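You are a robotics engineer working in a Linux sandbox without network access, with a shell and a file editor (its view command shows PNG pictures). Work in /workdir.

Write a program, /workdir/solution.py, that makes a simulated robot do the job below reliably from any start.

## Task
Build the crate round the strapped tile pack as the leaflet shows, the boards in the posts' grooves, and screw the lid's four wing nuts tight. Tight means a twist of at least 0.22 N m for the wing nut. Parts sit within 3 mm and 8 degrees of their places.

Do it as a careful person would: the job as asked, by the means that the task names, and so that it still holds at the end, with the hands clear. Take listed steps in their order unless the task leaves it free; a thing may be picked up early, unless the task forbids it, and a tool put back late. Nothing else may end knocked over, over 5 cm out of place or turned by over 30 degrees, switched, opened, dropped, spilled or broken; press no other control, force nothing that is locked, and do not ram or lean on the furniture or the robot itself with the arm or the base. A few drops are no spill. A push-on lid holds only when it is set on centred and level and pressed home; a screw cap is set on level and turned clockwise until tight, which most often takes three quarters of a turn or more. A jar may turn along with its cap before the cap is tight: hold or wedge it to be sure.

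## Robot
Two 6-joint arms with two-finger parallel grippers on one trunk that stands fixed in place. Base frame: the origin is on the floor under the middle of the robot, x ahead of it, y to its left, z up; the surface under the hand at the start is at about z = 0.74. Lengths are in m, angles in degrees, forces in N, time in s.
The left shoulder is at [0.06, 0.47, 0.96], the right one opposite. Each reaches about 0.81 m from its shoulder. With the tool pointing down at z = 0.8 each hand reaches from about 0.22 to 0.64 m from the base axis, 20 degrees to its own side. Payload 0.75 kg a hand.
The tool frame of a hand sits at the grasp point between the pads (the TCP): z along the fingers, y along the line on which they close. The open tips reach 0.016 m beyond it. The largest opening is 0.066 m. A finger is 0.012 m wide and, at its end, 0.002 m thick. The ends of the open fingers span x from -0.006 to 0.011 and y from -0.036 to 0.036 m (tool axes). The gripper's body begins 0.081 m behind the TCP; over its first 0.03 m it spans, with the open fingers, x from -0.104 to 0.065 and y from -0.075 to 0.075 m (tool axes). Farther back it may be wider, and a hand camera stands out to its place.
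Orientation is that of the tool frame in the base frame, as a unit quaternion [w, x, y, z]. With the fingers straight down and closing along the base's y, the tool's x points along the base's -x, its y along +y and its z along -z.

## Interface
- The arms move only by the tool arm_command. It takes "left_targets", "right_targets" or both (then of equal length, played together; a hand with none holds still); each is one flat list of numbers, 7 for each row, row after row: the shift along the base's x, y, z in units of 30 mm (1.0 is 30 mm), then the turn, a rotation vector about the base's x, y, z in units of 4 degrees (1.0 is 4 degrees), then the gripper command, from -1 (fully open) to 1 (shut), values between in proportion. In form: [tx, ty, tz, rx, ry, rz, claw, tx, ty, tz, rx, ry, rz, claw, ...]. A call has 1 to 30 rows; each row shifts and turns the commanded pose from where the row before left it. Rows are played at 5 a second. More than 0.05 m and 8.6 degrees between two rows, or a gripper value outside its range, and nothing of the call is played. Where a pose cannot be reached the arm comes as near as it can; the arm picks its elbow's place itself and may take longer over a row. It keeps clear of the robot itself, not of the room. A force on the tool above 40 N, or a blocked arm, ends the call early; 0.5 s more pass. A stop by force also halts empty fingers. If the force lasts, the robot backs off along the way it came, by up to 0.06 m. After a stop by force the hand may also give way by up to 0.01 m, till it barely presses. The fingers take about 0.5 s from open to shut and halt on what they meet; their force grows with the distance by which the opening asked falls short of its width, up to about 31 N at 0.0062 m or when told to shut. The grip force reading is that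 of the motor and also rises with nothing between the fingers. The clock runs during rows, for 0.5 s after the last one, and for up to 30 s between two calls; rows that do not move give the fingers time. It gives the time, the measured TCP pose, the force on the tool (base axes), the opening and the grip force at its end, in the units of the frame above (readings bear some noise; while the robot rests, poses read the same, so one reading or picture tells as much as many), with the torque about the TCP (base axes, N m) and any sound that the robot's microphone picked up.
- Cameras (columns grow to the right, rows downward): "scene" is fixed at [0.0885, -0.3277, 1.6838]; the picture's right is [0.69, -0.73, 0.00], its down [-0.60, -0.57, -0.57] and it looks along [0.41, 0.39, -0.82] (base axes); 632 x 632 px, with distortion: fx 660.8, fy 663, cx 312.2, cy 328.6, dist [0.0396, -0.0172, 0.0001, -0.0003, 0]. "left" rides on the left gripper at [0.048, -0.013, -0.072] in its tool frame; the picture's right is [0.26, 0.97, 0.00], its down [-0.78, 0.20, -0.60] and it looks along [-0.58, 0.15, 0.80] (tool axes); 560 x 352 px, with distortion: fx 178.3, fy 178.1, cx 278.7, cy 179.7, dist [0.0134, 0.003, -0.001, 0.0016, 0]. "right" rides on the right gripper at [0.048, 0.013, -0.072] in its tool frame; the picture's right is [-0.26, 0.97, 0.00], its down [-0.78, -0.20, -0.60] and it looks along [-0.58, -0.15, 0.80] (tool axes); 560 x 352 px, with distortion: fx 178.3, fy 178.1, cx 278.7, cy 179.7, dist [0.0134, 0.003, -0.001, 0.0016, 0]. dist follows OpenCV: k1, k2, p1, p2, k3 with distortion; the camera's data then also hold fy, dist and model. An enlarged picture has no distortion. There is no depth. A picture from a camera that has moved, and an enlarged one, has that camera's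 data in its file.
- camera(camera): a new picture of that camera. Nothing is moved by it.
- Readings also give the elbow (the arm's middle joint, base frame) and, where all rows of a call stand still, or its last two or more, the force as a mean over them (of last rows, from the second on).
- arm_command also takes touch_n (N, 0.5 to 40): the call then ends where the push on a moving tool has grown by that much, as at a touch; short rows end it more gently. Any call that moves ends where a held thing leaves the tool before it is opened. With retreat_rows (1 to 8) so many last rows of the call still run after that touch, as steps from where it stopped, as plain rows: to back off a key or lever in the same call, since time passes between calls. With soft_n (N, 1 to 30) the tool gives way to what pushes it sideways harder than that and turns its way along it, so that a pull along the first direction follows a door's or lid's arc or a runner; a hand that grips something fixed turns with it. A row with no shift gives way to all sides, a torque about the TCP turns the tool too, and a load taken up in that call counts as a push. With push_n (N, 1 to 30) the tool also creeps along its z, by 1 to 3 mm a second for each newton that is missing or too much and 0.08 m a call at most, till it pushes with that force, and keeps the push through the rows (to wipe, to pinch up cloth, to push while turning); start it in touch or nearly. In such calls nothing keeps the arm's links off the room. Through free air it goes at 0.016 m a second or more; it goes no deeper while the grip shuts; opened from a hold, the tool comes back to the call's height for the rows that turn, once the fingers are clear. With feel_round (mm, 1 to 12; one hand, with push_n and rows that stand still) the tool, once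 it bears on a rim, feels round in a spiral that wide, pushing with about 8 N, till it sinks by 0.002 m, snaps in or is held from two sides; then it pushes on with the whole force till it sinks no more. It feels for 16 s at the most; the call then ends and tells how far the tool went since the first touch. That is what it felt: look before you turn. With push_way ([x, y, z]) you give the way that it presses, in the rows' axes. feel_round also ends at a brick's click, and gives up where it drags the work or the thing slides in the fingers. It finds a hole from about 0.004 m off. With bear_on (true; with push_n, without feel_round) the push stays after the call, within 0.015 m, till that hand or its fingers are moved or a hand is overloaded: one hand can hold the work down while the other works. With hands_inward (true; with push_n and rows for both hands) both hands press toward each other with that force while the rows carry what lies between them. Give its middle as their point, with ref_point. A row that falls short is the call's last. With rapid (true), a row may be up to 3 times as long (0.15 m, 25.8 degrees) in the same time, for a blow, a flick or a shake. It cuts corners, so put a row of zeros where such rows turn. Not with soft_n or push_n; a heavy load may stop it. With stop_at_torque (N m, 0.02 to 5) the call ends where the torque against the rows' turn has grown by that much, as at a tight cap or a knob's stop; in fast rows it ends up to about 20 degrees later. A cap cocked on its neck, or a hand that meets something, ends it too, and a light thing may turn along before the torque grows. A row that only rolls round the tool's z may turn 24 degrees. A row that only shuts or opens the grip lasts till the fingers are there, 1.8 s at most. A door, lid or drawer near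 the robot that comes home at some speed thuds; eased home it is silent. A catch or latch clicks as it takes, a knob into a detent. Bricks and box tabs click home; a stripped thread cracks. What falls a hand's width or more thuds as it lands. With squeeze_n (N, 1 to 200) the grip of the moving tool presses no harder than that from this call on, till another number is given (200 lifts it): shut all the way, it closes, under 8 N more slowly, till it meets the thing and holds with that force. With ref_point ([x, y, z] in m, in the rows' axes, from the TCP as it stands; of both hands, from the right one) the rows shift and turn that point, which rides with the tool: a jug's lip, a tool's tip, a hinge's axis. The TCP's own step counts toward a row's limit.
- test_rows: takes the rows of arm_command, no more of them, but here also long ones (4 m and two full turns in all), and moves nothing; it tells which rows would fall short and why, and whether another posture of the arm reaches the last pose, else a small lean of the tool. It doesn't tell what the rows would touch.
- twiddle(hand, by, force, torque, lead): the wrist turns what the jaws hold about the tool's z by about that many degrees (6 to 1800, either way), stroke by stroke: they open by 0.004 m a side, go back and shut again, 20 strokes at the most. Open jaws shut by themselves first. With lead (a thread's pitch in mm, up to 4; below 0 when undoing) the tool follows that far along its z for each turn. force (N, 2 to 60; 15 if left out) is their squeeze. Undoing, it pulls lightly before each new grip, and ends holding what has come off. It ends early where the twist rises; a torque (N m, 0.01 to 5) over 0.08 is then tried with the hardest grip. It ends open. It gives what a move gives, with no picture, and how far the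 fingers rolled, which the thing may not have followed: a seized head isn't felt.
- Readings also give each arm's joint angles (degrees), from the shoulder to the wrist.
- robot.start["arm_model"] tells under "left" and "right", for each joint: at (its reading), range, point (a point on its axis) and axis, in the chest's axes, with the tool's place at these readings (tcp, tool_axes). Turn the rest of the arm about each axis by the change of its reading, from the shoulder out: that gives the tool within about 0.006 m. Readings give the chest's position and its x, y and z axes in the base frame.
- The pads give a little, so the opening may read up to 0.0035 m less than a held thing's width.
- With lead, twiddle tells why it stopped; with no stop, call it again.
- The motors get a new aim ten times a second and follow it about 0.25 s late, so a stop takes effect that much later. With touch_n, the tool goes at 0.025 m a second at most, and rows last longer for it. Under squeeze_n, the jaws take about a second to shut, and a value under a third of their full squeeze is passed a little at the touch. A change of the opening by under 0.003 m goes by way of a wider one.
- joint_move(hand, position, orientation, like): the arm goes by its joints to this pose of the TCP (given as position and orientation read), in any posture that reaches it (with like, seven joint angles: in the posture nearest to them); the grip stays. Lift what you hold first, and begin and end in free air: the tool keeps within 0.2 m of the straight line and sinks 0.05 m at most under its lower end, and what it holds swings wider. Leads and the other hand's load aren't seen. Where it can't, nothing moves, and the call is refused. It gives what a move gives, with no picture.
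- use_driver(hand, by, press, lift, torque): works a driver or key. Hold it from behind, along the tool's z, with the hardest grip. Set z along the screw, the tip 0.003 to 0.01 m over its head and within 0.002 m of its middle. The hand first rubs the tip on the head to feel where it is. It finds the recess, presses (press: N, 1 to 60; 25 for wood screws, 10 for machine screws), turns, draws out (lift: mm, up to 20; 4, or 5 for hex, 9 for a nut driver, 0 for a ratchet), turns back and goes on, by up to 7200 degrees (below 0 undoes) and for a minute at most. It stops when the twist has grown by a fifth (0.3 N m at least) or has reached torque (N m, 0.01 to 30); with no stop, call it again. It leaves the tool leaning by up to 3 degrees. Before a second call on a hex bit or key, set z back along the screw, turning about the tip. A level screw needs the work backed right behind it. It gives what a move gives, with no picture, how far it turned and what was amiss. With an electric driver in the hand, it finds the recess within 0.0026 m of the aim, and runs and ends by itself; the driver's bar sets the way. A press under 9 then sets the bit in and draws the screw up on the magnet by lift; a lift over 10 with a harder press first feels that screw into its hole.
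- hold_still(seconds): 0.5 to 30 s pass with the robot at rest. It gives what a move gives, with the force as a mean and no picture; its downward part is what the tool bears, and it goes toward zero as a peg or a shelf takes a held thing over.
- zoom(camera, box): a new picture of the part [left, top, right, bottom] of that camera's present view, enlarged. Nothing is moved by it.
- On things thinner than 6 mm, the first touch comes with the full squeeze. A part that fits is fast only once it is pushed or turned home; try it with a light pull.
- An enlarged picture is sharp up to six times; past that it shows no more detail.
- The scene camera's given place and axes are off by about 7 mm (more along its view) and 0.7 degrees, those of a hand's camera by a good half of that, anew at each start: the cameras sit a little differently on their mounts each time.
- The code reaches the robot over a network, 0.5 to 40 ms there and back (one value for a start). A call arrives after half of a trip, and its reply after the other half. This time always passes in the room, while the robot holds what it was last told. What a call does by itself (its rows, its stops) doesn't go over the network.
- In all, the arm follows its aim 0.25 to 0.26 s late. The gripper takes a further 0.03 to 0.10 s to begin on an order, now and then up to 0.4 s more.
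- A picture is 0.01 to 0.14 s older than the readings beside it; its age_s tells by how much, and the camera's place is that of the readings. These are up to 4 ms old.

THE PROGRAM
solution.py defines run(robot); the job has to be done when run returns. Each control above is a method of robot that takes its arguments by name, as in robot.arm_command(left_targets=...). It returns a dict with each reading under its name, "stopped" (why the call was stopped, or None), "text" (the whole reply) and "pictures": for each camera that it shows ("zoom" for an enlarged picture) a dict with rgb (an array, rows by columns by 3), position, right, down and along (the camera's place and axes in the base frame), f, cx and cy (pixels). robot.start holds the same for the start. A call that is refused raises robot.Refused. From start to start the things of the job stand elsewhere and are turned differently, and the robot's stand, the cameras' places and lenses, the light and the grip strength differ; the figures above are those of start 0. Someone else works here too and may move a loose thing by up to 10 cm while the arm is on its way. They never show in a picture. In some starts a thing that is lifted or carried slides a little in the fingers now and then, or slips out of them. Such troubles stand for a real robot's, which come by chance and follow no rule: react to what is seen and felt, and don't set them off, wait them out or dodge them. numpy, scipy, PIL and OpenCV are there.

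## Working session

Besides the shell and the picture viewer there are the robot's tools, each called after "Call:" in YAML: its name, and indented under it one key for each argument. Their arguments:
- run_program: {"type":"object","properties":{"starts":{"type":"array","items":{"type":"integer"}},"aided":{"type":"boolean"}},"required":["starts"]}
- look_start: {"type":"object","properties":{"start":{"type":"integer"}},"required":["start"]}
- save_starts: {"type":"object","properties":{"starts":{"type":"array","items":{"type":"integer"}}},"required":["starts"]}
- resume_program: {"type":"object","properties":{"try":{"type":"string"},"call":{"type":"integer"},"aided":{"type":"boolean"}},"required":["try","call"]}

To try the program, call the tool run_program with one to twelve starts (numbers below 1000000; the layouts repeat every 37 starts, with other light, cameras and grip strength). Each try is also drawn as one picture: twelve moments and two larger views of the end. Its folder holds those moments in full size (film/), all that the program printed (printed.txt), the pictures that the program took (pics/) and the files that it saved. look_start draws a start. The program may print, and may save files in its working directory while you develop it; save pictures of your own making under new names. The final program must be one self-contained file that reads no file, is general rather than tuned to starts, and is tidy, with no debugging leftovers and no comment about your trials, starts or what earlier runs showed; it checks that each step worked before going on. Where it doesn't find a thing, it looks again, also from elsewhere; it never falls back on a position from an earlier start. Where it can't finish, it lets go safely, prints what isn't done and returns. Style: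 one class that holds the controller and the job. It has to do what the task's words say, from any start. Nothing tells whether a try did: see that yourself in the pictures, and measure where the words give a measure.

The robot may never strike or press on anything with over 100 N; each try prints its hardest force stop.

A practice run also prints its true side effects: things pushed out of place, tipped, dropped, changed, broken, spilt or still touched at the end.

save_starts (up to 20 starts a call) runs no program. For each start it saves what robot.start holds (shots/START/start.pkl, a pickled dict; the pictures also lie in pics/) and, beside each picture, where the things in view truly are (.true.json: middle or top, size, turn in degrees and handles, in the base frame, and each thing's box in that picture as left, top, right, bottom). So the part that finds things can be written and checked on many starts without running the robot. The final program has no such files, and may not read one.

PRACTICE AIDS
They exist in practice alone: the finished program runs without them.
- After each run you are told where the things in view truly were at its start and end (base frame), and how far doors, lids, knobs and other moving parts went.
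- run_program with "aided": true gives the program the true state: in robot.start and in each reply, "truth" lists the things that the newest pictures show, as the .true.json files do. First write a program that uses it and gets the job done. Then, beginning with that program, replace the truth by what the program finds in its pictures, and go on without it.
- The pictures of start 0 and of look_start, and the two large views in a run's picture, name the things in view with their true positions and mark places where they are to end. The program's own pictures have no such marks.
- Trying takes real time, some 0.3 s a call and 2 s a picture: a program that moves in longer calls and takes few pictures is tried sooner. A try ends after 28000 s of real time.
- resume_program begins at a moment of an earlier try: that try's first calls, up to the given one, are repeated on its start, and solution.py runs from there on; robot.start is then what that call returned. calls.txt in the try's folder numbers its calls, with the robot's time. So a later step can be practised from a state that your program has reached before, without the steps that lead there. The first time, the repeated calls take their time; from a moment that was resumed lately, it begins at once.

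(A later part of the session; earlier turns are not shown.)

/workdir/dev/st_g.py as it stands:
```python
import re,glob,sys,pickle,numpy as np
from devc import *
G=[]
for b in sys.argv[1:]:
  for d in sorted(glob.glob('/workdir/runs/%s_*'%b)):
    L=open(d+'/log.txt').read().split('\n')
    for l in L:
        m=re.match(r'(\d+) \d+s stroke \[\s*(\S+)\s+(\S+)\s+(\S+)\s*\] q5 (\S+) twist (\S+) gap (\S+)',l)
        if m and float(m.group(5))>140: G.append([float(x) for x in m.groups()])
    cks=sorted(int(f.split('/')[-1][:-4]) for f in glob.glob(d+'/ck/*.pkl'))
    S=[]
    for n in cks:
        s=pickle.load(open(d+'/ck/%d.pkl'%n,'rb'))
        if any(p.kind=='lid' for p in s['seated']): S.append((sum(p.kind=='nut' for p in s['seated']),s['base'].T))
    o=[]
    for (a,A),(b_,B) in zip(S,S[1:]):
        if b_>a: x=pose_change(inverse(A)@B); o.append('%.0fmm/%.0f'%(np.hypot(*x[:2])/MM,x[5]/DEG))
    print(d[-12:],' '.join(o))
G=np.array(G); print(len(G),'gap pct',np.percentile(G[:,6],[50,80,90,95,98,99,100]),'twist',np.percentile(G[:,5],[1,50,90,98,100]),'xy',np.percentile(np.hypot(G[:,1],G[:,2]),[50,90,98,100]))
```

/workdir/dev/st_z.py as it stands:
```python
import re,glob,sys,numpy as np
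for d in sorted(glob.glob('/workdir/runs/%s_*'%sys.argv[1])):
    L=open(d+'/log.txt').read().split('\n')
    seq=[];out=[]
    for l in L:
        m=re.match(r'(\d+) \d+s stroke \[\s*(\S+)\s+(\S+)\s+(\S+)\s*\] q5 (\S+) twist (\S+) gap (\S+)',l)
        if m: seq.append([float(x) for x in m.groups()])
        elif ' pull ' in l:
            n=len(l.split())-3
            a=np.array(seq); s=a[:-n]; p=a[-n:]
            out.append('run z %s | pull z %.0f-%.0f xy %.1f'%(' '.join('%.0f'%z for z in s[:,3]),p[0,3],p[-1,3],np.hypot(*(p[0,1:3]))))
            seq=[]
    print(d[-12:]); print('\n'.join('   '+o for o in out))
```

Call:
run_program:
  starts: [213,216,218,219,220,187,188,189,190,191,193,195]

```text
start 213: the program ran to its end; ended at 2232 s after 1535 calls; force stops 0; side effects: none; picture: runs/053_start213/film.png
truly, at the start (base frame, m): crate base middle [0.501, -0.026, 0.815], turned 18.0 degrees; strapped tile pack middle [0.527, 0.425, 0.79], turned 0.0 degrees; grooved post middle [0.329, 0.061, 0.792], turned -172.0 degrees; grooved post middle [0.318, 0.362, 0.792], turned 160.0 degrees; grooved post middle [0.484, 0.366, 0.792], turned 50.0 degrees; grooved post middle [0.287, 0.477, 0.792], turned -160.0 degrees; long side board middle [0.44, 0.24, 0.774], turned -90.0 degrees; long side board middle [0.48, 0.241, 0.774], turned -90.0 degrees; long side board middle [0.52, 0.241, 0.774], turned -90.0 degrees; long side board middle [0.56, 0.241, 0.774], turned -90.0 degrees; short side board middle [0.312, -0.306, 0.774], turned 8.0 degrees; short side board middle [0.307, -0.266, 0.774], turned 8.0 degrees; short side board middle [0.301, -0.227, 0.774], turned 8.0 degrees; short side board middle [0.296, -0.187,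 0.774], turned 8.0 degrees; crate lid middle [0.515, -0.245, 0.756], turned -90.0 degrees; wing nut middle [0.388, -0.351, 0.75], turned 106.0 degrees
truly, at the end (base frame, m): crate base middle [0.33, 0.018, 0.815], turned 82.0 degrees; strapped tile pack middle [0.331, 0.019, 0.818], turned -98.0 degrees; grooved post middle [0.396, 0.084, 0.82], turned 174.0 degrees; grooved post middle [0.374, -0.064, 0.82], turned 80.0 degrees; grooved post middle [0.266, -0.048, 0.82], turned -8.0 degrees; grooved post middle [0.287, 0.1, 0.82], turned -98.0 degrees; long side board middle [0.276, 0.026, 0.794], turned -98.0 degrees; long side board middle [0.276, 0.027, 0.846], turned 82.0 degrees; long side board middle [0.385, 0.01, 0.794], turned 81.0 degrees; long side board middle [0.385, 0.01, 0.846], turned 82.0 degrees; short side board middle [0.341, 0.092, 0.846], turned 171.0 degrees; short side board middle [0.32, -0.056, 0.846], turned -8.0 degrees; short side board middle [0.341, 0.092, 0.794], turned 171.0 degrees; short side board middle [0.32, -0.056, 0.794], turned -8.0 degrees; crate lid middle [0.331, 0.018, 0.888], turned 82.0 degrees; wing nut middle [0.396, 0.084, 0.89], turned -66.0 degrees
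787 1091s TROUBLE the long board has slid in the fingers ['<lambda>', 'fill_seat', 'enter', 'insist_on_grip']
A step is broken off, because the long board has slid in the fingers.
The crate is built. The wing nuts took twists of 0.34, 0.57, 0.42, 0.35 N m.
1535 2232s seated 18 cpu 209

start 216: the program ran to its end; ended at 2218 s after 1547 calls; force stops 0; side effects: none; picture: runs/053_start216/film.png
truly, at the start (base frame, m): crate base middle [0.508, 0.002, 0.815], turned 80.0 degrees; strapped tile pack middle [0.593, 0.374, 0.79], turned -32.0 degrees; grooved post middle [0.349, -0.026, 0.792], turned -178.0 degrees; grooved post middle [0.301, 0.091, 0.792], turned 150.0 degrees; grooved post middle [0.314, 0.414, 0.792], turned -87.0 degrees; grooved post middle [0.429, 0.446, 0.792], turned 63.0 degrees; long side board middle [0.356, 0.228, 0.774], turned -73.0 degrees; long side board middle [0.394, 0.24, 0.774], turned -73.0 degrees; long side board middle [0.432, 0.252, 0.774], turned -73.0 degrees; long side board middle [0.471, 0.264, 0.774], turned -73.0 degrees; short side board middle [0.296, -0.269, 0.774], turned 4.0 degrees; short side board middle [0.293, -0.229, 0.774], turned 4.0 degrees; short side board middle [0.29, -0.189, 0.774], turned 4.0 degrees; short side board middle [0.287, -0.149, 0.774], turned 4.0 degrees; crate lid middle [0.443, -0.233, 0.756], turned -88.0 degrees; wing nut middle [0.322, -0.375, 0.75], turned -70.0 degrees
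truly, at the end (base frame, m): crate base middle [0.319, 0.025, 0.815], turned 81.0 degrees; strapped tile pack middle [0.319, 0.025, 0.818], turned -99.0 degrees; grooved post middle [0.361, -0.057, 0.82], turned 84.0 degrees; grooved post middle [0.278, 0.108, 0.82], turned -97.0 degrees; grooved post middle [0.254, -0.04, 0.82], turned -14.0 degrees; grooved post middle [0.385, 0.09, 0.82], turned 169.0 degrees; long side board middle [0.267, 0.034, 0.794], turned -99.0 degrees; long side board middle [0.373, 0.017, 0.846], turned 80.0 degrees; long side board middle [0.373, 0.017, 0.794], turned 80.0 degrees; long side board middle [0.266, 0.034, 0.846], turned -99.0 degrees; short side board middle [0.332, 0.099, 0.794], turned 171.0 degrees; short side board middle [0.332, 0.099, 0.846], turned 170.0 degrees; short side board middle [0.307, -0.05, 0.846], turned -9.0 degrees; short side board middle [0.307, -0.05, 0.794], turned -9.0 degrees; crate lid middle [0.32, 0.025, 0.888], turned 81.0 degrees; wing nut middle [0.277, 0.108, 0.89], turned -15.0 degrees
646 822s TROUBLE the long board does not sit in its place ['<lambda>', 'fill_seat', 'let_down', 'take_back']
A step is broken off, because the long board does not sit in its place.
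The crate is built. The wing nuts took twists of 0.32, 0.36, 0.35, 0.33 N m.
1547 2218s seated 18 cpu 194

start 218: the program ran to its end; ended at 2180 s after 1484 calls; force stops 0; side effects: none; picture: runs/053_start218/film.png
truly, at the start (base frame, m): crate base middle [0.467, 0.081, 0.815], turned -68.0 degrees; strapped tile pack middle [0.377, 0.479, 0.79], turned 18.0 degrees; grooved post middle [0.301, 0.264, 0.792], turned 58.0 degrees; grooved post middle [0.241, 0.013, 0.792], turned -107.0 degrees; grooved post middle [0.271, 0.077, 0.792], turned 167.0 degrees; grooved post middle [0.25, 0.321, 0.792], turned 53.0 degrees; long side board middle [0.446, 0.308, 0.774], turned -86.0 degrees; long side board middle [0.486, 0.311, 0.774], turned -86.0 degrees; long side board middle [0.526, 0.314, 0.774], turned -86.0 degrees; long side board middle [0.566, 0.317, 0.774], turned -86.0 degrees; short side board middle [0.302, -0.242, 0.774], turned 9.0 degrees; short side board middle [0.296, -0.203, 0.774], turned 9.0 degrees; short side board middle [0.29, -0.163, 0.774], turned 9.0 degrees; short side board middle [0.283, -0.124, 0.774], turned 9.0 degrees; crate lid middle [0.464, -0.388, 0.756], turned 100.0 degrees; wing nut middle [0.249, -0.447, 0.75], turned 64.0 degrees
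truly, at the end (base frame, m): crate base middle [0.298, 0.033, 0.815], turned -92.0 degrees; strapped tile pack middle [0.298, 0.032, 0.818], turned -92.0 degrees; grooved post middle [0.355, 0.106, 0.82], turned 179.0 degrees; grooved post middle [0.241, -0.039, 0.82], turned 3.0 degrees; grooved post middle [0.245, 0.11, 0.82], turned -93.0 degrees; grooved post middle [0.35, -0.043, 0.82], turned 86.0 degrees; long side board middle [0.242, 0.035, 0.846], turned 88.0 degrees; long side board middle [0.353, 0.032, 0.846], turned -92.0 degrees; long side board middle [0.242, 0.036, 0.794], turned 88.0 degrees; long side board middle [0.353, 0.032, 0.794], turned -92.0 degrees; short side board middle [0.3, 0.108, 0.846], turned 178.0 degrees; short side board middle [0.296, -0.04, 0.846], turned -3.0 degrees; short side board middle [0.296, -0.041, 0.794], turned -3.0 degrees; short side board middle [0.3, 0.108, 0.794], turned 178.0 degrees; crate lid middle [0.297, 0.032, 0.888], turned 88.0 degrees; wing nut middle [0.355, 0.106, 0.89], turned 145.0 degrees
1167 1672s TROUBLE the nut has slid in the fingers ['<lambda>', 'fill_seat', 'enter', 'insist_on_grip']
A step is broken off, because the nut has slid in the fingers.
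The crate is built. The wing nuts took twists of 0.37, 0.43, 0.33, 0.36 N m.
1484 2180s seated 18 cpu 169

start 219: the program ran to its end; ended at 2068 s after 1483 calls; force stops 0; side effects: none; picture: runs/053_start219/film.png
truly, at the start (base frame, m): crate base middle [0.527, 0.061, 0.815], turned -2.0 degrees; strapped tile pack middle [0.401, 0.478, 0.79], turned -30.0 degrees; grooved post middle [0.312, 0.224, 0.792], turned 145.0 degrees; grooved post middle [0.341, 0.369, 0.792], turned 78.0 degrees; grooved post middle [0.409, 0.189, 0.792], turned -157.0 degrees; grooved post middle [0.312, 0.007, 0.792], turned 137.0 degrees; long side board middle [0.475, 0.255, 0.774], turned -80.0 degrees; long side board middle [0.515, 0.262, 0.774], turned -80.0 degrees; long side board middle [0.554, 0.269, 0.774], turned -80.0 degrees; long side board middle [0.593, 0.276, 0.774], turned -80.0 degrees; short side board middle [0.311, -0.241, 0.774], turned -3.0 degrees; short side board middle [0.313, -0.201, 0.774], turned -3.0 degrees; short side board middle [0.315, -0.161, 0.774], turned -3.0 degrees; short side board middle [0.317, -0.121, 0.774], turned -3.0 degrees; crate lid middle [0.54, -0.156, 0.756], turned -102.0 degrees; wing nut middle [0.351, -0.44, 0.75], turned 64.0 degrees
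truly, at the end (base frame, m): crate base middle [0.318, 0.002, 0.815], turned -3.0 degrees; strapped tile pack middle [0.319, 0.001, 0.818], turned 177.0 degrees; grooved post middle [0.245, 0.061, 0.82], turned -92.0 degrees; grooved post middle [0.241, -0.049, 0.82], turned 1.0 degrees; grooved post middle [0.395, 0.053, 0.82], turned 175.0 degrees; grooved post middle [0.39, -0.057, 0.82], turned 87.0 degrees; long side board middle [0.315, -0.052, 0.794], turned 177.0 degrees; long side board middle [0.32, 0.058, 0.846], turned 177.0 degrees; long side board middle [0.32, 0.058, 0.794], turned 177.0 degrees; long side board middle [0.316, -0.053, 0.846], turned -4.0 degrees; short side board middle [0.242, 0.006, 0.846], turned 87.0 degrees; short side board middle [0.242, 0.006, 0.794], turned 87.0 degrees; short side board middle [0.392, -0.001, 0.846], turned -92.0 degrees; crate lid middle [0.317, 0.001, 0.888], turned 177.0 degrees; wing nut middle [0.246, 0.06, 0.89], turned -24.0 degrees; wing nut middle [0.39, -0.057, 0.89], turned -82.0 degrees
The crate is built. The wing nuts took twists of 0.37, 0.34, 0.32, 0.35 N m.
1483 2068s seated 18 cpu 150

start 220: the program ran to its end; ended at 2080 s after 1458 calls; force stops 0; side effects: none; picture: runs/053_start220/film.png
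truly, at the start (base frame, m): crate base middle [0.415, 0.085, 0.815], turned -87.0 degrees; strapped tile pack middle [0.34, 0.39, 0.79], turned 29.0 degrees; grooved post middle [0.583, 0.132, 0.792], turned 3.0 degrees; grooved post middle [0.529, 0.438, 0.792], turned 49.0 degrees; grooved post middle [0.414, 0.232, 0.792], turned -105.0 degrees; grooved post middle [0.246, 0.161, 0.792], turned -83.0 degrees; long side board middle [0.473, 0.3, 0.774], turned -97.0 degrees; long side board middle [0.512, 0.295, 0.774], turned -97.0 degrees; long side board middle [0.552, 0.29, 0.774], turned -97.0 degrees; long side board middle [0.592, 0.286, 0.774], turned -97.0 degrees; short side board middle [0.306, -0.294, 0.774], turned -4.0 degrees; short side board middle [0.309, -0.254, 0.774], turned -4.0 degrees; short side board middle [0.312, -0.215, 0.774], turned -4.0 degrees; short side board middle [0.316, -0.175, 0.774], turned -4.0 degrees; crate lid middle [0.465, -0.195, 0.756], turned -90.0 degrees; wing nut middle [0.282, -0.003, 0.75], turned -9.0 degrees
truly, at the end (base frame, m): crate base middle [0.328, 0.038, 0.815], turned -110.0 degrees; strapped tile pack middle [0.328, 0.038, 0.818], turned 70.0 degrees; grooved post middle [0.354, -0.051, 0.82], turned 70.0 degrees; grooved post middle [0.251, -0.013, 0.82], turned -20.0 degrees; grooved post middle [0.303, 0.128, 0.82], turned -111.0 degrees; grooved post middle [0.405, 0.089, 0.82], turned 154.0 degrees; long side board middle [0.277, 0.057, 0.794], turned 70.0 degrees; long side board middle [0.379, 0.019, 0.794], turned 70.0 degrees; long side board middle [0.277, 0.058, 0.846], turned 70.0 degrees; long side board middle [0.379, 0.019, 0.846], turned -110.0 degrees; short side board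 middle [0.302, -0.032, 0.846], turned -20.0 degrees; short side board middle [0.354, 0.109, 0.846], turned -20.0 degrees; short side board middle [0.354, 0.109, 0.794], turned -20.0 degrees; short side board middle [0.302, -0.032, 0.794], turned -21.0 degrees; crate lid middle [0.329, 0.039, 0.888], turned 70.0 degrees; wing nut middle [0.406, 0.089, 0.89], turned -43.0 degrees
794 1080s TROUBLE the long board has slid in the fingers ['<lambda>', 'fill_seat', 'enter', 'insist_on_grip']
A step is broken off, because the long board has slid in the fingers.
The crate is built. The wing nuts took twists of 0.36, 0.36, 0.35, 0.43 N m.
1458 2080s seated 18 cpu 155

start 187: the program ran to its end; ended at 2147 s after 1486 calls; force stops 0; side effects: none; picture: runs/053_start187/film.png
truly, at the start (base frame, m): crate base middle [0.513, 0.061, 0.815], turned 171.0 degrees; strapped tile pack middle [0.555, 0.366, 0.79], turned 17.0 degrees; grooved post middle [0.353, 0.069, 0.792], turned 60.0 degrees; grooved post middle [0.429, 0.456, 0.792], turned -100.0 degrees; grooved post middle [0.275, 0.117, 0.792], turned -154.0 degrees; grooved post middle [0.403, 0.276, 0.792], turned -116.0 degrees; long side board middle [0.464, 0.245, 0.774], turned -93.0 degrees; long side board middle [0.504, 0.242, 0.774], turned -93.0 degrees; long side board middle [0.544, 0.24, 0.774], turned -93.0 degrees; long side board middle [0.584, 0.238, 0.774], turned -93.0 degrees; short side board middle [0.34, -0.269, 0.774], turned 7.0 degrees; short side board middle [0.336, -0.229, 0.774], turned 7.0 degrees; short side board middle [0.331, -0.189, 0.774], turned 7.0 degrees; short side board middle [0.326, -0.15, 0.774], turned 7.0 degrees; crate lid middle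 [0.483, -0.151, 0.756], turned 94.0 degrees; wing nut middle [0.254, -0.203, 0.75], turned 103.0 degrees
truly, at the end (base frame, m): crate base middle [0.327, 0.037, 0.815], turned -110.0 degrees; strapped tile pack middle [0.328, 0.037, 0.818], turned -110.0 degrees; grooved post middle [0.251, -0.015, 0.82], turned -20.0 degrees; grooved post middle [0.354, -0.051, 0.82], turned 67.0 degrees; grooved post middle [0.405, 0.089, 0.82], turned 161.0 degrees; grooved post middle [0.301, 0.126, 0.82], turned -109.0 degrees; long side board middle [0.276, 0.056, 0.794], turned 70.0 degrees; long side board middle [0.379, 0.019, 0.794], turned 70.0 degrees; long side board middle [0.276, 0.056, 0.846], turned 70.0 degrees; long side board middle [0.38, 0.019, 0.846], turned -110.0 degrees; short side board middle [0.353, 0.108, 0.794], turned 160.0 degrees; short side board middle [0.352, 0.108, 0.846], turned 160.0 degrees; short side board middle [0.302, -0.032, 0.846], turned -19.0 degrees; short side board middle [0.302, -0.033, 0.794], turned -19.0 degrees; crate lid middle [0.328, 0.037, 0.888], turned -110.0 degrees; wing nut middle [0.404, 0.089, 0.89], turned 139.0 degrees
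1303 1856s TROUBLE the nut is not where it was ['<lambda>', 'fill_seat', 'within_grasp', 'relay', 'pick', 'grasp', 'refit', 'lose']
A step is broken off, because the nut is not where it was.
The crate is built. The wing nuts took twists of 0.32, 0.34, 0.38, 0.35 N m.
1486 2147s seated 18 cpu 145

start 188: the program ran to its end; ended at 1640 s after 1415 calls; force stops 0; side effects: none; picture: runs/053_start188/film.png
truly, at the start (base frame, m): crate base middle [0.564, 0.071, 0.815], turned -57.0 degrees; strapped tile pack middle [0.512, 0.395, 0.79], turned -16.0 degrees; grooved post middle [0.331, 0.03, 0.792], turned -122.0 degrees; grooved post middle [0.67, 0.274, 0.792], turned -17.0 degrees; grooved post middle [0.613, 0.466, 0.792], turned 151.0 degrees; grooved post middle [0.761, 0.374, 0.792], turned -89.0 degrees; long side board middle [0.492, 0.283, 0.774], turned -89.0 degrees; long side board middle [0.532, 0.283, 0.774], turned -89.0 degrees; long side board middle [0.572, 0.284, 0.774], turned -89.0 degrees; long side board middle [0.612, 0.285, 0.774], turned -89.0 degrees; short side board middle [0.389, -0.279, 0.774], turned 20.0 degrees; short side board middle [0.375, -0.242, 0.774], turned 20.0 degrees; short side board middle [0.361, -0.204, 0.774], turned 20.0 degrees; short side board middle [0.348, -0.167, 0.774], turned 20.0 degrees; crate lid middle [0.617, -0.219, 0.756], turned 98.0 degrees; wing nut middle [0.399, -0.045, 0.75], turned 144.0 degrees
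truly, at the end (base frame, m): crate base middle [0.354, 0.004, 0.815], turned -93.0 degrees; strapped tile pack middle [0.354, 0.004, 0.818], turned -93.0 degrees; grooved post middle [0.303, 0.081, 0.82], turned -92.0 degrees; grooved post middle [0.295, -0.069, 0.82], turned -1.0 degrees; grooved post middle [0.412, 0.075, 0.82], turned 178.0 degrees; grooved post middle [0.404, -0.074, 0.82], turned 87.0 degrees; long side board middle [0.492, 0.283, 0.774], turned -89.0 degrees; long side board middle [0.408, 0.0, 0.794], turned 87.0 degrees; long side board middle [0.299, 0.007, 0.794], turned 87.0 degrees; long side board middle [0.612, 0.285, 0.774], turned -89.0 degrees; short side board middle [0.415, 0.423, 0.744], turned 80.0 degrees; short side board middle [0.349, -0.071, 0.846], turned 177.0 degrees; short side board middle [0.357, 0.079, 0.794], turned 177.0 degrees; short side board middle [0.35, -0.071, 0.794], turned 177.0 degrees; crate lid middle [0.617, -0.219, 0.756], turned 98.0 degrees; wing nut middle [0.602, -0.455, 0.75], turned 29.0 degrees
191 252s TROUBLE the pack has slipped out of the fingers ['<lambda>', 'fill_seat', 'approach', 'attend', 'travel', 'load', 'lose']
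A step is broken off, because the pack has slipped out of the fingers.
663 928s TROUBLE the short board has slipped out of the fingers ['<lambda>', 'fill_seat', 'approach', 'attend', 'travel', 'load', 'lose']
A step is broken off, because the short board has slipped out of the fingers.
860 1103s TROUBLE not all parts are to be seen: short board ['recover', 'search', 'survey']
A step is broken off, because not all parts are to be seen: short board.
1042 1276s TROUBLE not all parts are to be seen: short board ['recover', 'search', 'survey']
A step is broken off, because not all parts are to be seen: short board.
1231 1460s TROUBLE not all parts are to be seen: short board ['recover', 'search', 'survey']
A step is broken off, because not all parts are to be seen: short board.
1415 1640s TROUBLE not all parts are to be seen: short board ['recover', 'search', 'survey']
A step is broken off, because not all parts are to be seen: short board.
Not done: the upper boards, the lid, the wing nuts, because not all parts are to be seen: short board.
1415 1640s seated 10 cpu 165

start 189: the program ran to its end; ended at 2214 s after 1516 calls; force stops 0; side effects: none; picture: runs/053_start189/film.png
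truly, at the start (base frame, m): crate base middle [0.601, 0.061, 0.815], turned -89.0 degrees; strapped tile pack middle [0.554, 0.482, 0.79], turned 1.0 degrees; grooved post middle [0.683, 0.257, 0.792], turned 146.0 degrees; grooved post middle [0.478, 0.036, 0.792], turned -11.0 degrees; grooved post middle [0.382, 0.142, 0.792], turned 43.0 degrees; grooved post middle [0.361, 0.326, 0.792], turned -13.0 degrees; long side board middle [0.501, 0.317, 0.774], turned -113.0 degrees; long side board middle [0.538, 0.301, 0.774], turned -113.0 degrees; long side board middle [0.575, 0.286, 0.774], turned -113.0 degrees; long side board middle [0.612, 0.27, 0.774], turned -113.0 degrees; short side board middle [0.377, -0.173, 0.774], turned 12.0 degrees; short side board middle [0.369, -0.134, 0.774], turned 12.0 degrees; short side board middle [0.36, -0.095, 0.774], turned 12.0 degrees; short side board middle [0.352, -0.056, 0.774], turned 12.0 degrees; crate lid middle [0.56, -0.195, 0.756], turned -105.0 degrees; wing nut middle [0.676, -0.439, 0.75], turned 18.0 degrees
truly, at the end (base frame, m): crate base middle [0.333, 0.158, 0.815], turned -89.0 degrees; strapped tile pack middle [0.333, 0.158, 0.818], turned 91.0 degrees; grooved post middle [0.39, 0.084, 0.82], turned 91.0 degrees; grooved post middle [0.278, 0.232, 0.82], turned -91.0 degrees; grooved post middle [0.387, 0.234, 0.82], turned -179.0 degrees; grooved post middle [0.279, 0.083, 0.82], turned 1.0 degrees; long side board middle [0.278, 0.157, 0.794], turned -90.0 degrees; long side board middle [0.389, 0.159, 0.794], turned -89.0 degrees; long side board middle [0.278, 0.158, 0.846], turned -89.0 degrees; long side board middle [0.388, 0.159, 0.846], turned -89.0 degrees; short side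 board middle [0.335, 0.083, 0.794], turned -179.0 degrees; short side board middle [0.332, 0.233, 0.794], turned -179.0 degrees; short side board middle [0.335, 0.084, 0.846], turned 0.0 degrees; short side board middle [0.332, 0.233, 0.846], turned -179.0 degrees; crate lid middle [0.334, 0.159, 0.888], turned -89.0 degrees; wing nut middle [0.387, 0.234, 0.89], turned 11.0 degrees
The crate is built. The wing nuts took twists of 0.39, 0.33, 0.34, 0.37 N m.
1516 2214s seated 18 cpu 143

start 190: the program ran to its end; ended at 2466 s after 1859 calls; force stops 4, the hardest at 40 N; side effects: none; picture: runs/053_start190/film.png
truly, at the start (base frame, m): crate base middle [0.542, -0.078, 0.815], turned 87.0 degrees; strapped tile pack middle [0.66, 0.384, 0.79], turned 18.0 degrees; grooved post middle [0.401, 0.39, 0.792], turned -70.0 degrees; grooved post middle [0.388, 0.229, 0.792], turned -179.0 degrees; grooved post middle [0.415, 0.027, 0.792], turned -157.0 degrees; grooved post middle [0.423, 0.176, 0.792], turned -61.0 degrees; long side board middle [0.555, 0.248, 0.774], turned -88.0 degrees; long side board middle [0.595, 0.249, 0.774], turned -88.0 degrees; long side board middle [0.635, 0.251, 0.774], turned -88.0 degrees; long side board middle [0.675, 0.252, 0.774], turned -88.0 degrees; short side board middle [0.353, -0.322, 0.774], turned 0.0 degrees; short side board middle [0.353, -0.282, 0.774], turned 0.0 degrees; short side board middle [0.353, -0.242, 0.774], turned 0.0 degrees; short side board middle [0.353, -0.202, 0.774], turned 0.0 degrees; crate lid middle [0.597, -0.293, 0.756], turned -178.0 degrees; wing nut middle [0.405, -0.035, 0.75], turned 52.0 degrees
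truly, at the end (base frame, m): crate base middle [0.352, 0.003, 0.815], turned 91.0 degrees; grooved post middle [0.3, -0.074, 0.82], turned 1.0 degrees; grooved post middle [0.406, 0.08, 0.82], turned -179.0 degrees; grooved post middle [0.409, -0.071, 0.82], turned 92.0 degrees; grooved post middle [0.296, 0.076, 0.82], turned -92.0 degrees; long side board middle [0.297, 0.001, 0.794], turned 92.0 degrees; long side board middle [0.407, 0.003, 0.794], turned -89.0 degrees; long side board middle [0.407, 0.005, 0.846], turned -89.0 degrees; long side board middle [0.298, 0.001, 0.846], turned -88.0 degrees; short side board middle [0.351, 0.078, 0.846], turned -177.0 degrees; short side board middle [0.354, -0.072, 0.846], turned 1.0 degrees; short side board middle [0.351, 0.077, 0.794], turned -177.0 degrees; short side board middle [0.355, -0.072, 0.794], turned 1.0 degrees; crate lid middle [0.352, 0.003, 0.888], turned -89.0 degrees; wing nut middle [0.299, -0.073, 0.89], turned 72.0 degrees; wing nut middle [0.405, 0.079, 0.89], turned 173.0 degrees
865 1113s TROUBLE the long board is not where it was ['<lambda>', 'fill_seat', 'pick', 'grasp', 'refit', 'lose']
A step is broken off, because the long board is not where it was.
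1050 1291s TROUBLE not all parts are to be seen: long board ['recover', 'search', 'survey']
A step is broken off, because not all parts are to be seen: long board.
1199 1438s TROUBLE the long board is not where it was ['<lambda>', 'fill_seat', 'pick', 'grasp', 'refit', 'lose']
A step is broken off, because the long board is not where it was.
The crate is built. The wing nuts took twists of 0.34, 0.40, 0.34, 0.41 N m.
1859 2466s seated 18 cpu 204

start 191: the program ran to its end; ended at 2144 s after 1487 calls; force stops 0; side effects: none; picture: runs/053_start191/film.png
truly, at the start (base frame, m): crate base middle [0.425, -0.001, 0.815], turned -11.0 degrees; strapped tile pack middle [0.515, 0.327, 0.79], turned 19.0 degrees; grooved post middle [0.595, 0.027, 0.792], turned 112.0 degrees; grooved post middle [0.3, 0.334, 0.792], turned -36.0 degrees; grooved post middle [0.615, 0.185, 0.792], turned -127.0 degrees; grooved post middle [0.281, 0.405, 0.792], turned -35.0 degrees; long side board middle [0.39, 0.214, 0.774], turned -98.0 degrees; long side board middle [0.43, 0.208, 0.774], turned -98.0 degrees; long side board middle [0.469, 0.203, 0.774], turned -98.0 degrees; long side board middle [0.509, 0.198, 0.774], turned -98.0 degrees; short side board middle [0.388, -0.415, 0.774], turned 8.0 degrees; short side board middle [0.383, -0.376, 0.774], turned 8.0 degrees; short side board middle [0.378, -0.336, 0.774], turned 8.0 degrees; short side board middle [0.372, -0.297, 0.774], turned 8.0 degrees; crate lid middle [0.699, -0.475, 0.756], turned -147.0 degrees; wing nut middle [0.335, -0.159, 0.75], turned 36.0 degrees
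truly, at the end (base frame, m): crate base middle [0.343, 0.008, 0.815], turned -11.0 degrees; grooved post middle [0.406, -0.06, 0.82], turned 78.0 degrees; grooved post middle [0.281, 0.075, 0.82], turned -100.0 degrees; grooved post middle [0.26, -0.032, 0.82], turned -6.0 degrees; grooved post middle [0.427, 0.048, 0.82], turned 168.0 degrees; long side board middle [0.354, 0.062, 0.794], turned 170.0 degrees; long side board middle [0.334, -0.046, 0.794], turned -11.0 degrees; long side board middle [0.354, 0.062, 0.846], turned 170.0 degrees; long side board middle [0.333, -0.046, 0.846], turned 169.0 degrees; short side board middle [0.27, 0.022, 0.794], turned 78.0 degrees; crate lid middle [0.343, 0.007, 0.888], turned 169.0 degrees; wing nut middle [0.259, -0.032, 0.89], turned -104.0 degrees; wing nut middle [0.427, 0.048, 0.89], turned 164.0 degrees; wing nut middle [0.28, 0.076, 0.89], turned 115.0 degrees; wing nut middle [0.407, -0.06, 0.89], turned -88.0 degrees; board holder middle [0.38, -0.356, 0.751], turned 8.0 degrees
301 354s TROUBLE the post has slid in the fingers ['<lambda>', 'fill_seat', 'within_grasp', 'relay', 'pick', 'insist_on_grip']
A step is broken off, because the post has slid in the fingers.
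1437 2076s TROUBLE the crate is not where it was ['<lambda>', 'fill_seat', 'tighten', 'run_down', 'inspect', 'sits', 'measure', 'lose']
A step is broken off, because the crate is not where it was.
The crate is built. The wing nuts took twists of 0.33, 0.33, 0.36, 0.35 N m.
1487 2144s seated 18 cpu 201

start 193: the program ran to its end; ended at 2175 s after 1535 calls; force stops 0; side effects: none; picture: runs/053_start193/film.png
truly, at the start (base frame, m): crate base middle [0.4, 0.048, 0.815], turned 176.0 degrees; strapped tile pack middle [0.423, 0.412, 0.79], turned 28.0 degrees; grooved post middle [0.27, 0.51, 0.792], turned -73.0 degrees; grooved post middle [0.353, 0.282, 0.792], turned -101.0 degrees; grooved post middle [0.591, 0.091, 0.792], turned -68.0 degrees; grooved post middle [0.559, 0.397, 0.792], turned 172.0 degrees; long side board middle [0.486, 0.269, 0.774], turned -109.0 degrees; long side board middle [0.523, 0.256, 0.774], turned -109.0 degrees; long side board middle [0.561, 0.243, 0.774], turned -109.0 degrees; long side board middle [0.599, 0.23, 0.774], turned -109.0 degrees; short side board middle [0.311, -0.256, 0.774], turned 10.0 degrees; short side board middle [0.304, -0.217, 0.774], turned 10.0 degrees; short side board middle [0.297, -0.178, 0.774], turned 10.0 degrees; short side board middle [0.29, -0.138, 0.774], turned 10.0 degrees; crate lid middle [0.458, -0.175, 0.756], turned -93.0 degrees; wing nut middle [0.381, -0.353, 0.75], turned -72.0 degrees
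truly, at the end (base frame, m): crate base middle [0.329, 0.058, 0.815], turned -120.0 degrees; strapped tile pack middle [0.329, 0.057, 0.818], turned -120.0 degrees; grooved post middle [0.414, 0.096, 0.82], turned 149.0 degrees; grooved post middle [0.32, 0.151, 0.82], turned -120.0 degrees; grooved post middle [0.34, -0.035, 0.82], turned 59.0 degrees; grooved post middle [0.245, 0.021, 0.82], turned -30.0 degrees; long side board middle [0.282, 0.086, 0.846], turned 60.0 degrees; long side board middle [0.377, 0.031, 0.794], turned 61.0 degrees; long side board middle [0.282, 0.085, 0.794], turned 60.0 degrees; long side board middle [0.377, 0.031, 0.846], turned -119.0 degrees; short side board middle [0.366, 0.123, 0.794], turned 150.0 degrees; short side board middle [0.366, 0.123, 0.846], turned 150.0 degrees; short side board middle [0.292, -0.006, 0.846], turned -30.0 degrees; short side board middle [0.293, -0.007, 0.794], turned -30.0 degrees; crate lid middle [0.33, 0.058, 0.888], turned 60.0 degrees; wing nut middle [0.34, -0.035, 0.89], turned 100.0 degrees
The crate is built. The wing nuts took twists of 0.33, 0.34, 0.35, 0.39 N m.
1535 2175s seated 18 cpu 149

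start 195: the program ran to its end; ended at 1772 s after 1264 calls; force stops 0; side effects: none; picture: runs/053_start195/film.png
truly, at the start (base frame, m): crate base middle [0.288, -0.018, 0.815], turned 84.0 degrees; strapped tile pack middle [0.513, 0.381, 0.79], turned 6.0 degrees; grooved post middle [0.309, 0.151, 0.792], turned -102.0 degrees; grooved post middle [0.337, 0.266, 0.792], turned -144.0 degrees; grooved post middle [0.558, 0.097, 0.792], turned -120.0 degrees; grooved post middle [0.255, 0.135, 0.792], turned 94.0 degrees; long side board middle [0.424, 0.242, 0.774], turned -70.0 degrees; long side board middle [0.462, 0.256, 0.774], turned -70.0 degrees; long side board middle [0.499, 0.269, 0.774], turned -70.0 degrees; long side board middle [0.537, 0.282, 0.774], turned -70.0 degrees; short side board middle [0.36, -0.321, 0.774], turned 12.0 degrees; short side board middle [0.352, -0.282, 0.774], turned 12.0 degrees; short side board middle [0.344, -0.243, 0.774], turned 12.0 degrees; short side board middle [0.335, -0.204, 0.774], turned 12.0 degrees; crate lid middle [0.476, -0.036, 0.756], turned 92.0 degrees; wing nut middle [0.483, -0.3, 0.75], turned 30.0 degrees
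truly, at the end (base frame, m): crate base middle [0.286, -0.021, 0.815], turned 84.0 degrees; strapped tile pack middle [0.286, -0.021, 0.818], turned -96.0 degrees; grooved post middle [0.24, 0.06, 0.82], turned -92.0 degrees; grooved post middle [0.224, -0.089, 0.82], turned -6.0 degrees; grooved post middle [0.333, -0.1, 0.82], turned 84.0 degrees; grooved post middle [0.348, 0.048, 0.82], turned 177.0 degrees; long side board middle [0.341, -0.026, 0.794], turned 84.0 degrees; long side board middle [0.341, -0.026, 0.846], turned 84.0 degrees; long side board middle [0.232, -0.015, 0.846], turned -97.0 degrees; long side board middle [0.233, -0.015, 0.794], turned -96.0 degrees; short side board middle [0.294, 0.054, 0.846], turned 173.0 degrees; short side board middle [0.278, -0.095, 0.846], turned 174.0 degrees; short side board middle [0.294, 0.054, 0.794], turned 173.0 degrees; short side board middle [0.279, -0.095, 0.794], turned -6.0 degrees; crate lid middle [0.286, -0.021, 0.888], turned 84.0 degrees; wing nut middle [0.333, -0.101, 0.89], turned 92.0 degrees
846 1119s TROUBLE the nut is not where it was ['<lambda>', 'fill_seat', 'pick', 'grasp', 'refit', 'lose']
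A step is broken off, because the nut is not where it was.
The crate is built. The wing nuts took twists of 0.34, 0.33, 0.34, 0.34 N m.
1264 1772s seated 18 cpu 163
```

```bash
cd /workdir/runs; echo 188; awk '$1>=640 && $1<=700' 053_start188/log.txt | grep -v "  over" | cut -c1-170; echo 190; awk '$1>=845 && $1<=1260' 053_start190/log.txt | grep -v "  over" | cut -c1-170 | head -60
```

```text
188
641 879s grip right [0.6 0.3 1.5][ 0.1 -0.4 -0.1] 0.42/0.00/144
644 888s grip right [ 0.   0.1 -0.8][ 0.1  0.2 -0.1] 0.35/0.00/145
650 896s refit short board [ 0.2 -0.2  0.1][-0.1 -0.1 -0.3] 0.55/0.49/238
650 896s PLAN short board left tilt 10 [-75.   0.  80.] from [356.4   7.4] short 0 cost 0.8
654 907s refit short board [0.3 0.2 0.6][-0.1  0.3  0.1] 0.43/0.40/292
656 909s refit short board [-0.2 -0.1  0.1][-0.2  0.2 -0. ] 0.42/0.37/291
657 911s grasp [ 0.   0.2 -1.8]
658 912s shut 7.
660 914s grip left [ 1.9  0.9 -2.8][-0.  -0.2 -0. ] 0.37/0.00/184
663 928s stopped stopped in row 16 (left hand): the held thing left the tool; the commanded pose is now the measured one
663 928s TROUBLE the short board has slipped out of the fingers ['<lambda>', 'fill_seat', 'approach', 'attend', 'travel', 'load', 'lose']
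668 932s stock short board [391.2 421.3  80.8] wide 0.37/0.00 close 0.37/0.00 n 0.47
671 934s stock short board [391.4 421.6  80.8] wide 0.38/0.00 close 0.37/0.00 n 0.47
674 935s stock short board [394.2 440.8  80.8] wide 0.38/0.00 close 0.36/0.00 n 0.47
677 937s stock short board [394.2 439.9  80.7] wide 0.39/0.01 close 0.36/0.00 n 0.47
680 939s stock short board [391.  419.9  80.7] wide 0.23/0.00 close 0.24/0.00 n 0.64
683 940s stock short board [391.7 421.3  80.7] wide 0.24/0.00 close 0.25/0.00 n 0.64
688 944s stock short board [330.3 129.2  -1.9] wide 0.26/0.00 close 0.21/0.00 n 0.58
691 946s stock short board [477.6 265.9 -88.5] wide 0.28/0.12 close 0.15/0.11 n 0.63
698 952s stock short board [589.7 305.1 -89.4] wide 0.28/0.00 close 0.17/0.00 n 0.57
699 952s stock short board [612.  -66.5   8.5] wide 0.26/0.00 close 0.25/0.00 n 0.70
190
847 1090s grip right [-0.1  0.1 -0.1][ 0.1 -0.2 -0.1] 0.53/0.01/100
850 1090s measure [-2.9 -1.7 -0.3][-0.   0.3  0.2] 0.47/1241 | [ 0.2  0.1 -0.1][ 0.1 -0.1 -0.2] 0.51/591 | [ 2.7  0.7 -0.3][-0.1  0.2  0.1] 0.50/319 | [-0.6 -0.   0.6][-0
850 1090s align [[-0.1 -0.4  5.7] [-0.1 -1.   6.3]]
853 1100s grip right [-0.2 -0.   0.6][ 0.1 -0.5 -0.2] 0.47/0.02/99
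856 1100s measure [-0.7 -0.1  0.8][ 0.1 -0.   0.2] 0.50/1184 | [ 1.2 -0.1  0.1][ 0.2 -0.6 -0.4] 0.49/536 | [1.3 0.5 1. ][-0.1  0.3 -4.9] 0.57/226 | [0.4 0.1 1.1][ 0.1 -0.
856 1100s align [[ 0.7 -0.5 -9.1] [ 0.7  0.2 -7.7]]
857 1104s down [-0.3  0.   0.3]
863 1107s measure [-0.8  0.1  0.3][-0.1  0.1  0.4] 0.48/1371 | [-0.1  1.6  0.1][0.1 0.5 2.6] 0.53/628 | [ 0.8 -0.1  0.5][ 0.1  0.5 -4.4] 0.62/277 | [-0.3 -0.5  0.6][-0.2 
863 1107s seated [-0.2  0.2 -0.2][0.1 0.4 0.9] 0.53
863 1107s PLAN long board left tilt 20 [ 0. 55. 80.] from [643.5 246.9] short 0 cost 7.0
865 1113s refit long board [ 0.  -2.9 -0.3][ 0.1 -0.1 -0.2] 0.24/0.00/196
865 1113s TROUBLE the long board is not where it was ['<lambda>', 'fill_seat', 'pick', 'grasp', 'refit', 'lose']
868 1117s stock long board [673.5 247.6 -89.2] wide 0.46/0.22 close 0.38/0.10 n 0.63
869 1117s stock long board [633.5 247.2 -89.1] wide 0.45/0.16 close 0.31/0.10 n 0.63
872 1118s stock long board [637.9 247.2 -88.9] wide 0.43/0.11 close 0.25/0.04 n 0.58
873 1118s stock long board [671.2 247.4 -89.2] wide 0.33/0.00 close 0.21/0.00 n 0.58
876 1120s stock long board [633.3 247.1 -89.1] wide 0.42/0.08 close 0.29/0.06 n 0.60
877 1120s stock long board [673.4 249.6 -89.1] wide 0.40/0.11 close 0.33/0.06 n 0.63
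880 1122s stock long board [636.2 246.9 -89.1] wide 0.39/0.05 close 0.24/0.03 n 0.55
881 1122s stock long board [670.5 254.7 -88.6] wide 0.29/0.06 close 0.14/0.02 n 0.58
884 1124s stock long board [634.2 246.4 -88.9] wide 0.47/0.18 close 0.26/0.11 n 0.59
887 1125s stock long board [637.6 246.6 -88.9] wide 0.47/0.26 close 0.22/0.04 n 0.55
892 1129s stock long board [335.8 121.1   1.6] wide 0.24/0.00 close 0.27/0.00 n 0.44
902 1142s stock long board [634.1 246.8 -88.9] wide 0.45/0.14 close 0.26/0.10 n 0.59
905 1144s stock long board [633.4 247.3 -89.2] wide 0.38/0.06 close 0.27/0.02 n 0.60
912 1151s stock long board [467.5 698.8  -0.4] wide 0.30/0.00 close 0.23/0.00 n 0.59
915 1154s stock long board [241.1 785.3  70.5] wide 0.39/0.00 close 0.34/0.00 n 0.64
916 1154s stock long board [311.2 715.7  -0.7] wide 0.25/0.00 close 0.22/0.00 n 0.63
926 1166s stock long board [ 479.7 -292.6  -87.8] wide 0.30/0.00 close 0.16/0.00 n 0.49
933 1171s stock long board [ 612.4 -217.7    2.1] wide 0.32/0.00 close 0.32/0.00 n 0.64
949 1190s stock long board [634.1 248.7 -89.2] wide 0.42/0.14 close 0.27/0.05 n 0.61
952 1192s stock long board [361.8 139.5   1.5] wide 0.27/0.00 close 0.28/0.01 n 0.59
959 1199s stock long board [633.6 234.7 -89.1] wide 0.36/0.01 close 0.30/0.00 n 0.72
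962 1202s stock long board [672.9 248.2 -89.1] wide 0.42/0.19 close 0.34/0.07 n 0.63
963 1202s stock long board [632.6 248.  -89.2] wide 0.42/0.12 close 0.28/0.03 n 0.59
966 1204s stock long board [673.5 248.2 -89.3] wide 0.40/0.11 close 0.33/0.03 n 0.59
967 1204s stock long board [633.1 251.4 -89.2] wide 0.34/0.04 close 0.27/0.02 n 0.63
972 1209s stock long board [489.4 607.9  -0.3] wide 0.30/0.00 close 0.25/0.00 n 0.59
986 1224s stock long board [ 570.5 -201.9    2.2] wide 0.24/0.00 close 0.13/0.00 n 0.63
1009 1248s stock long board [633.8 246.7 -88.9] wide 0.45/0.14 close 0.32/0.10 n 0.59
1012 1251s stock long board [673.7 247.9 -89. ] wide 0.38/0.09 close 0.30/0.03 n 0.63
1013 1251s stock long board [633.1 254.3 -89.1] wide 0.36/0.05 close 0.23/0.02 n 0.63
1016 1254s stock long board [637.  774.9  34.2] wide 0.24/0.00 close 0.35/0.00 n 0.64
1019 1257s stock long board [469.4 663.5  -0.6] wide 0.29/0.00 close 0.25/0.00 n 0.59
1022 1259s stock long board [379.3 780.8 -83.7] wide 0.35/0.00 close 0.12/0.00 n 0.63
1023 1259s stock long board [402.8 779.2 -89.7] wide 0.33/0.00 close 0.28/0.00 n 0.54
1026 1262s stock long board [332.1 630.8  -0.6] wide 0.25/0.00 close 0.24/0.00 n 0.63
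1032 1269s stock long board [ 365.7 -143.     1.7] wide 0.32/0.00 close 0.32/0.00 n 0.45
1035 1272s stock long board [ 467.1 -277.2  -88. ] wide 0.27/0.00 close 0.23/0.00 n 0.63
1050 1291s TROUBLE not all parts are to be seen: long board ['recover', 'search', 'survey']
1053 1294s stock long board [633.9 247.1 -89.1] wide 0.46/0.17 close 0.31/0.11 n 0.63
1056 1295s stock long board [637.1 247.3 -89.2] wide 0.43/0.11 close 0.25/0.05 n 0.56
1059 1297s stock long board [632.5 247.2 -89.2] wide 0.42/0.09 close 0.29/0.06 n 0.60
1060 1297s stock long board [672.8 249.1 -89.1] wide 0.41/0.10 close 0.32/0.06 n 0.63
1063 1298s stock long board [636.1 247.2 -89.2] wide 0.40/0.06 close 0.23/0.02 n 0.55
1066 1301s stock long board [634.  246.6 -88.8] wide 0.46/0.16 close 0.26/0.10 n 0.59
1069 1302s stock long board [638.  246.1 -88.9] wide 0.45/0.25 close 0.22/0.02 n 0.55
1074 1306s stock long board [337.3 121.2   1.6] wide 0.32/0.00 close 0.31/0.00 n 0.45
1083 1314s stock long board [632.5 247.9 -88.9] wide 0.45/0.14 close 0.26/0.09 n 0.59
1086 1316s stock long board [674.  248.5 -89.2] wide 0.43/0.09 close 0.34/0.05 n 0.63
```

```bash
cd /workdir/runs; echo 216; awk '$1>=615 && $1<=660' 053_start216/log.txt | grep -v "  over" | cut -c1-250; echo 191; awk '$1>=1395 && $1<=1490' 053_start191/log.txt | grep -v "  over" | cut -c1-200 | awk '!/stroke/ || !/q5 -?[0-9]?[0-9] /'; cd ../dev; python3 st_z.py 053 | grep -o "run z.*|" | tr -d 'runz|' | tr ' ' '\n' | grep . | sort -n | uniq -c | tr '\n' ';'; python3 st_g.py 053
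```

```text
216
616 779s grip left [ 0.  -0.1  3.9][-0.2  0.2  0.1] 0.50/0.00/91
619 779s measure [ 0.4 -1.1  0. ][-0.   0.1  0.2] 0.44/1652 | [ 1.1  0.  -4.7][-0.3 -2.7 -0.2] 0.56/652 | [-0.4 -1.2  0. ][ 0.   0.1 -1.2] 0.65/408 | [-0.1 -0.5  0.6][-0.2  0.2  0.6] 0.56/554 cam [0. 0. 0.][0. 0. 0.]
619 779s align [[ 1.4 -0.5 25.3] [ 1.3 -0.6 31.4]]
626 790s grip left [0.5 0.1 0.6][-0.1  0.6 -0.1] 0.44/0.00/97
629 790s measure [ 0.6 -1.  -0.3][-0.  -0.   0.1] 0.45/1574 | [-0.5 -0.   0. ][-0.3 -0.7 -0.1] 0.57/732 | [-0.2 -1.  -0.1][ 0.1  0.  -1.3] 0.61/372 | [-0.  -0.3  0. ][-0.1  0.1  0.5] 0.53/551 cam [0. 0. 0.][0. 0. 0.]
629 790s align [[-0.5  0.4  6.3] [-0.5  0.7  6.2]]
631 793s grip left [-3.9 -0.   3.1][-0.2  5.8  0.1] 0.52/0.00/90
634 793s measure [ 0.5 -1.1 -0. ][0.  0.1 0.1] 0.45/1603 | [ 4.4  0.  -2.9][-0.3 -5.7 -0.2] 0.57/693 | [-0.3 -0.9  0. ][ 0.1  0.  -1.4] 0.61/324 | [-0.2 -0.4  0.3][-0.1  0.2  0.6] 0.56/547 cam [0. 0. 0.][0. 0. 0.]
634 793s align [[ 1.2 -0.6 -5.7] [ 1.2  0.2 -5.6]]
635 798s down [-0.7 -1.4  2.3]
636 800s down [ 0.2  1.4 -0.9]
637 802s down [-0.7  0.2  1.4]
643 806s measure [ 0.5 -1.2 -0.5][-0.2 -0.   0.1] 0.42/1689 | [10.8  0.4 -1.3][ 1.  -0.1  0.4] 0.56/480 | [-0.6 -1.3 -0.7][ 0.1  0.1 -2.2] 0.61/498 | [-0.2 -0.5 -0.3][-0.2  0.1  0.1] 0.51/972 cam [0. 0. 0.][0. 0. 0.]
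643 806s seated [ 9.9  0.8 -1. ][ 1.2 -0.1  0.4] 0.56
646 822s TROUBLE the long board does not sit in its place ['<lambda>', 'fill_seat', 'let_down', 'take_back']
651 832s grip left [-0.  -0.1 -0.1][ 0.   0.8 -0.1] 0.54/0.00/95
657 840s refit long board [-1.1  0.1  0.6][ 0.2 -0.2 -0.5] 0.46/0.21/291
657 840s PLAN long board left tilt -10 [  0. -55.  28.] from [440.1 250.1] short 0 cost 3.9
191
1397 1989s   ease -0.5
1399 1994s stroke [-1.3  0.6 21.2] q5 144 twist 0.05 gap 21.8 Fo [0.0, -0.3, -0.2] 
1403 2000s   ease -0.3
1405 2004s stroke [-1.   0.9 20.7] q5 145 twist 0.07 gap 21.3 Fo [-0.3, 0.8, -0.3] 
1409 2011s   ease -2.7
1411 2015s stroke [-0.4  2.2 21. ] q5 144 twist 0.01 gap 21.7 Fo [1.5, 0.0, 0.1] 
1415 2022s   ease -2.6
1417 2026s stroke [-1.3  1.  23.3] q5 144 twist 0.06 gap 21.8 Fo [-0.6, 0.3, 0.1] 
1421 2033s   ease -0.4
1424 2048s stroke [-1.4  0.1 22.3] q5 144 twist 0.07 gap 21.4 Fo [0.2, 0.2, -0.3] 
1428 2054s   ease 1.0
1431 2073s stroke [-7.9 -4.9 28.4] q5 145 twist 0.15 gap 21.1 Fo [-0.7, 0.2, -0.5] 
1437 2076s measure [0.2 0.1 0. ][-0.  0.  0.] 0.10/104 | [ 0.1  0.3 -0.4][-0.1 -0.  -1.3] 0.05/518 | [-2.4  1.3 -0.4][-0.2  0.2 -0.8] 0.06/827 cam [0. 0. 0.][0. 0. 0.]
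1437 2076s TROUBLE the crate is not where it was ['<lambda>', 'fill_seat', 'tighten', 'run_down', 'inspect', 'sits', 'measure', 'lose']
1441 2087s refit base [16.1 12.3  0. ][ 0.2  0.1 -6.9] 0.42/0.38/1487
1447 2097s measure [-0.1  1.1  0.1][-0.  0. -0.] 0.53/96 | [-0.5 -0.8  0.6][ -0.5   0.3 -36.7] 0.46/554 | [ 0.1  0.1 -0.3][ 0.2  0.1 -0. ] 0.76/660 cam [0. 0. 0.][0. 0. 0.]
1454 2107s   ease 5.1
1455 2108s   ease 4.4
1456 2108s   ease 0.9
1458 2114s stopped stopped in row 23 (left hand): the torque grew by the amount asked; the commanded pose is now the measured one
1463 2119s   ease 1.0
1478 2130s pull -6 -6 -4 -5 -4 -3 -5 -8 -6 1 -2 5 30 39
1484 2133s measure [-0.3  0.6  0.2][-0.  0. -0.] 0.48/96 | [ 0.3 -0.7  0.5][0.1 0.1 2.1] 0.38/558 | [0.  0.1 0. ][-0.1  0.1 -0.1] 0.69/770 cam [0. 0. 0.][0. 0. 0.]
1484 2133s seated [0.2 0.1 0.3][ -0.1   0.2 159.3] 0.38
1487 2144s seated 18 cpu 201
      1 17;      7 18;      9 19;     30 20;     42 21;     86 22;    107 23;    106 24;     51 25;     27 26;     10 27;      7 28;      1 30;053_start187 1mm/-1 2mm/1 1mm/-0 2mm/-0
053_start188 
053_start189 5mm/-1 2mm/0 4mm/-0 2mm/1
053_start190 1mm/-0 0mm/0 2mm/-1 1mm/0
053_start191 2mm/0 2mm/-2 1mm/-0 21mm/-7
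053_start193 1mm/0 1mm/-0 2mm/0 0mm/0
053_start195 1mm/-1 1mm/0 1mm/0 1mm/-0
053_start213 1mm/0 1mm/-1 1mm/0 2mm/-0
053_start216 0mm/-1 1mm/-0 1mm/-0 2mm/1
053_start218 1mm/0 0mm/-0 2mm/0 0mm/0
053_start219 0mm/-1 1mm/-0 1mm/0 2mm/-1
053_start220 1mm/-0 0mm/1 1mm/-0 1mm/-0
441 gap pct [21.6  21.8  21.9  22.   22.1  22.36 34.7 ] twist [-0.02  0.07  0.11  0.14  0.29] xy [1.53 2.33 3.09 9.3 ]
```

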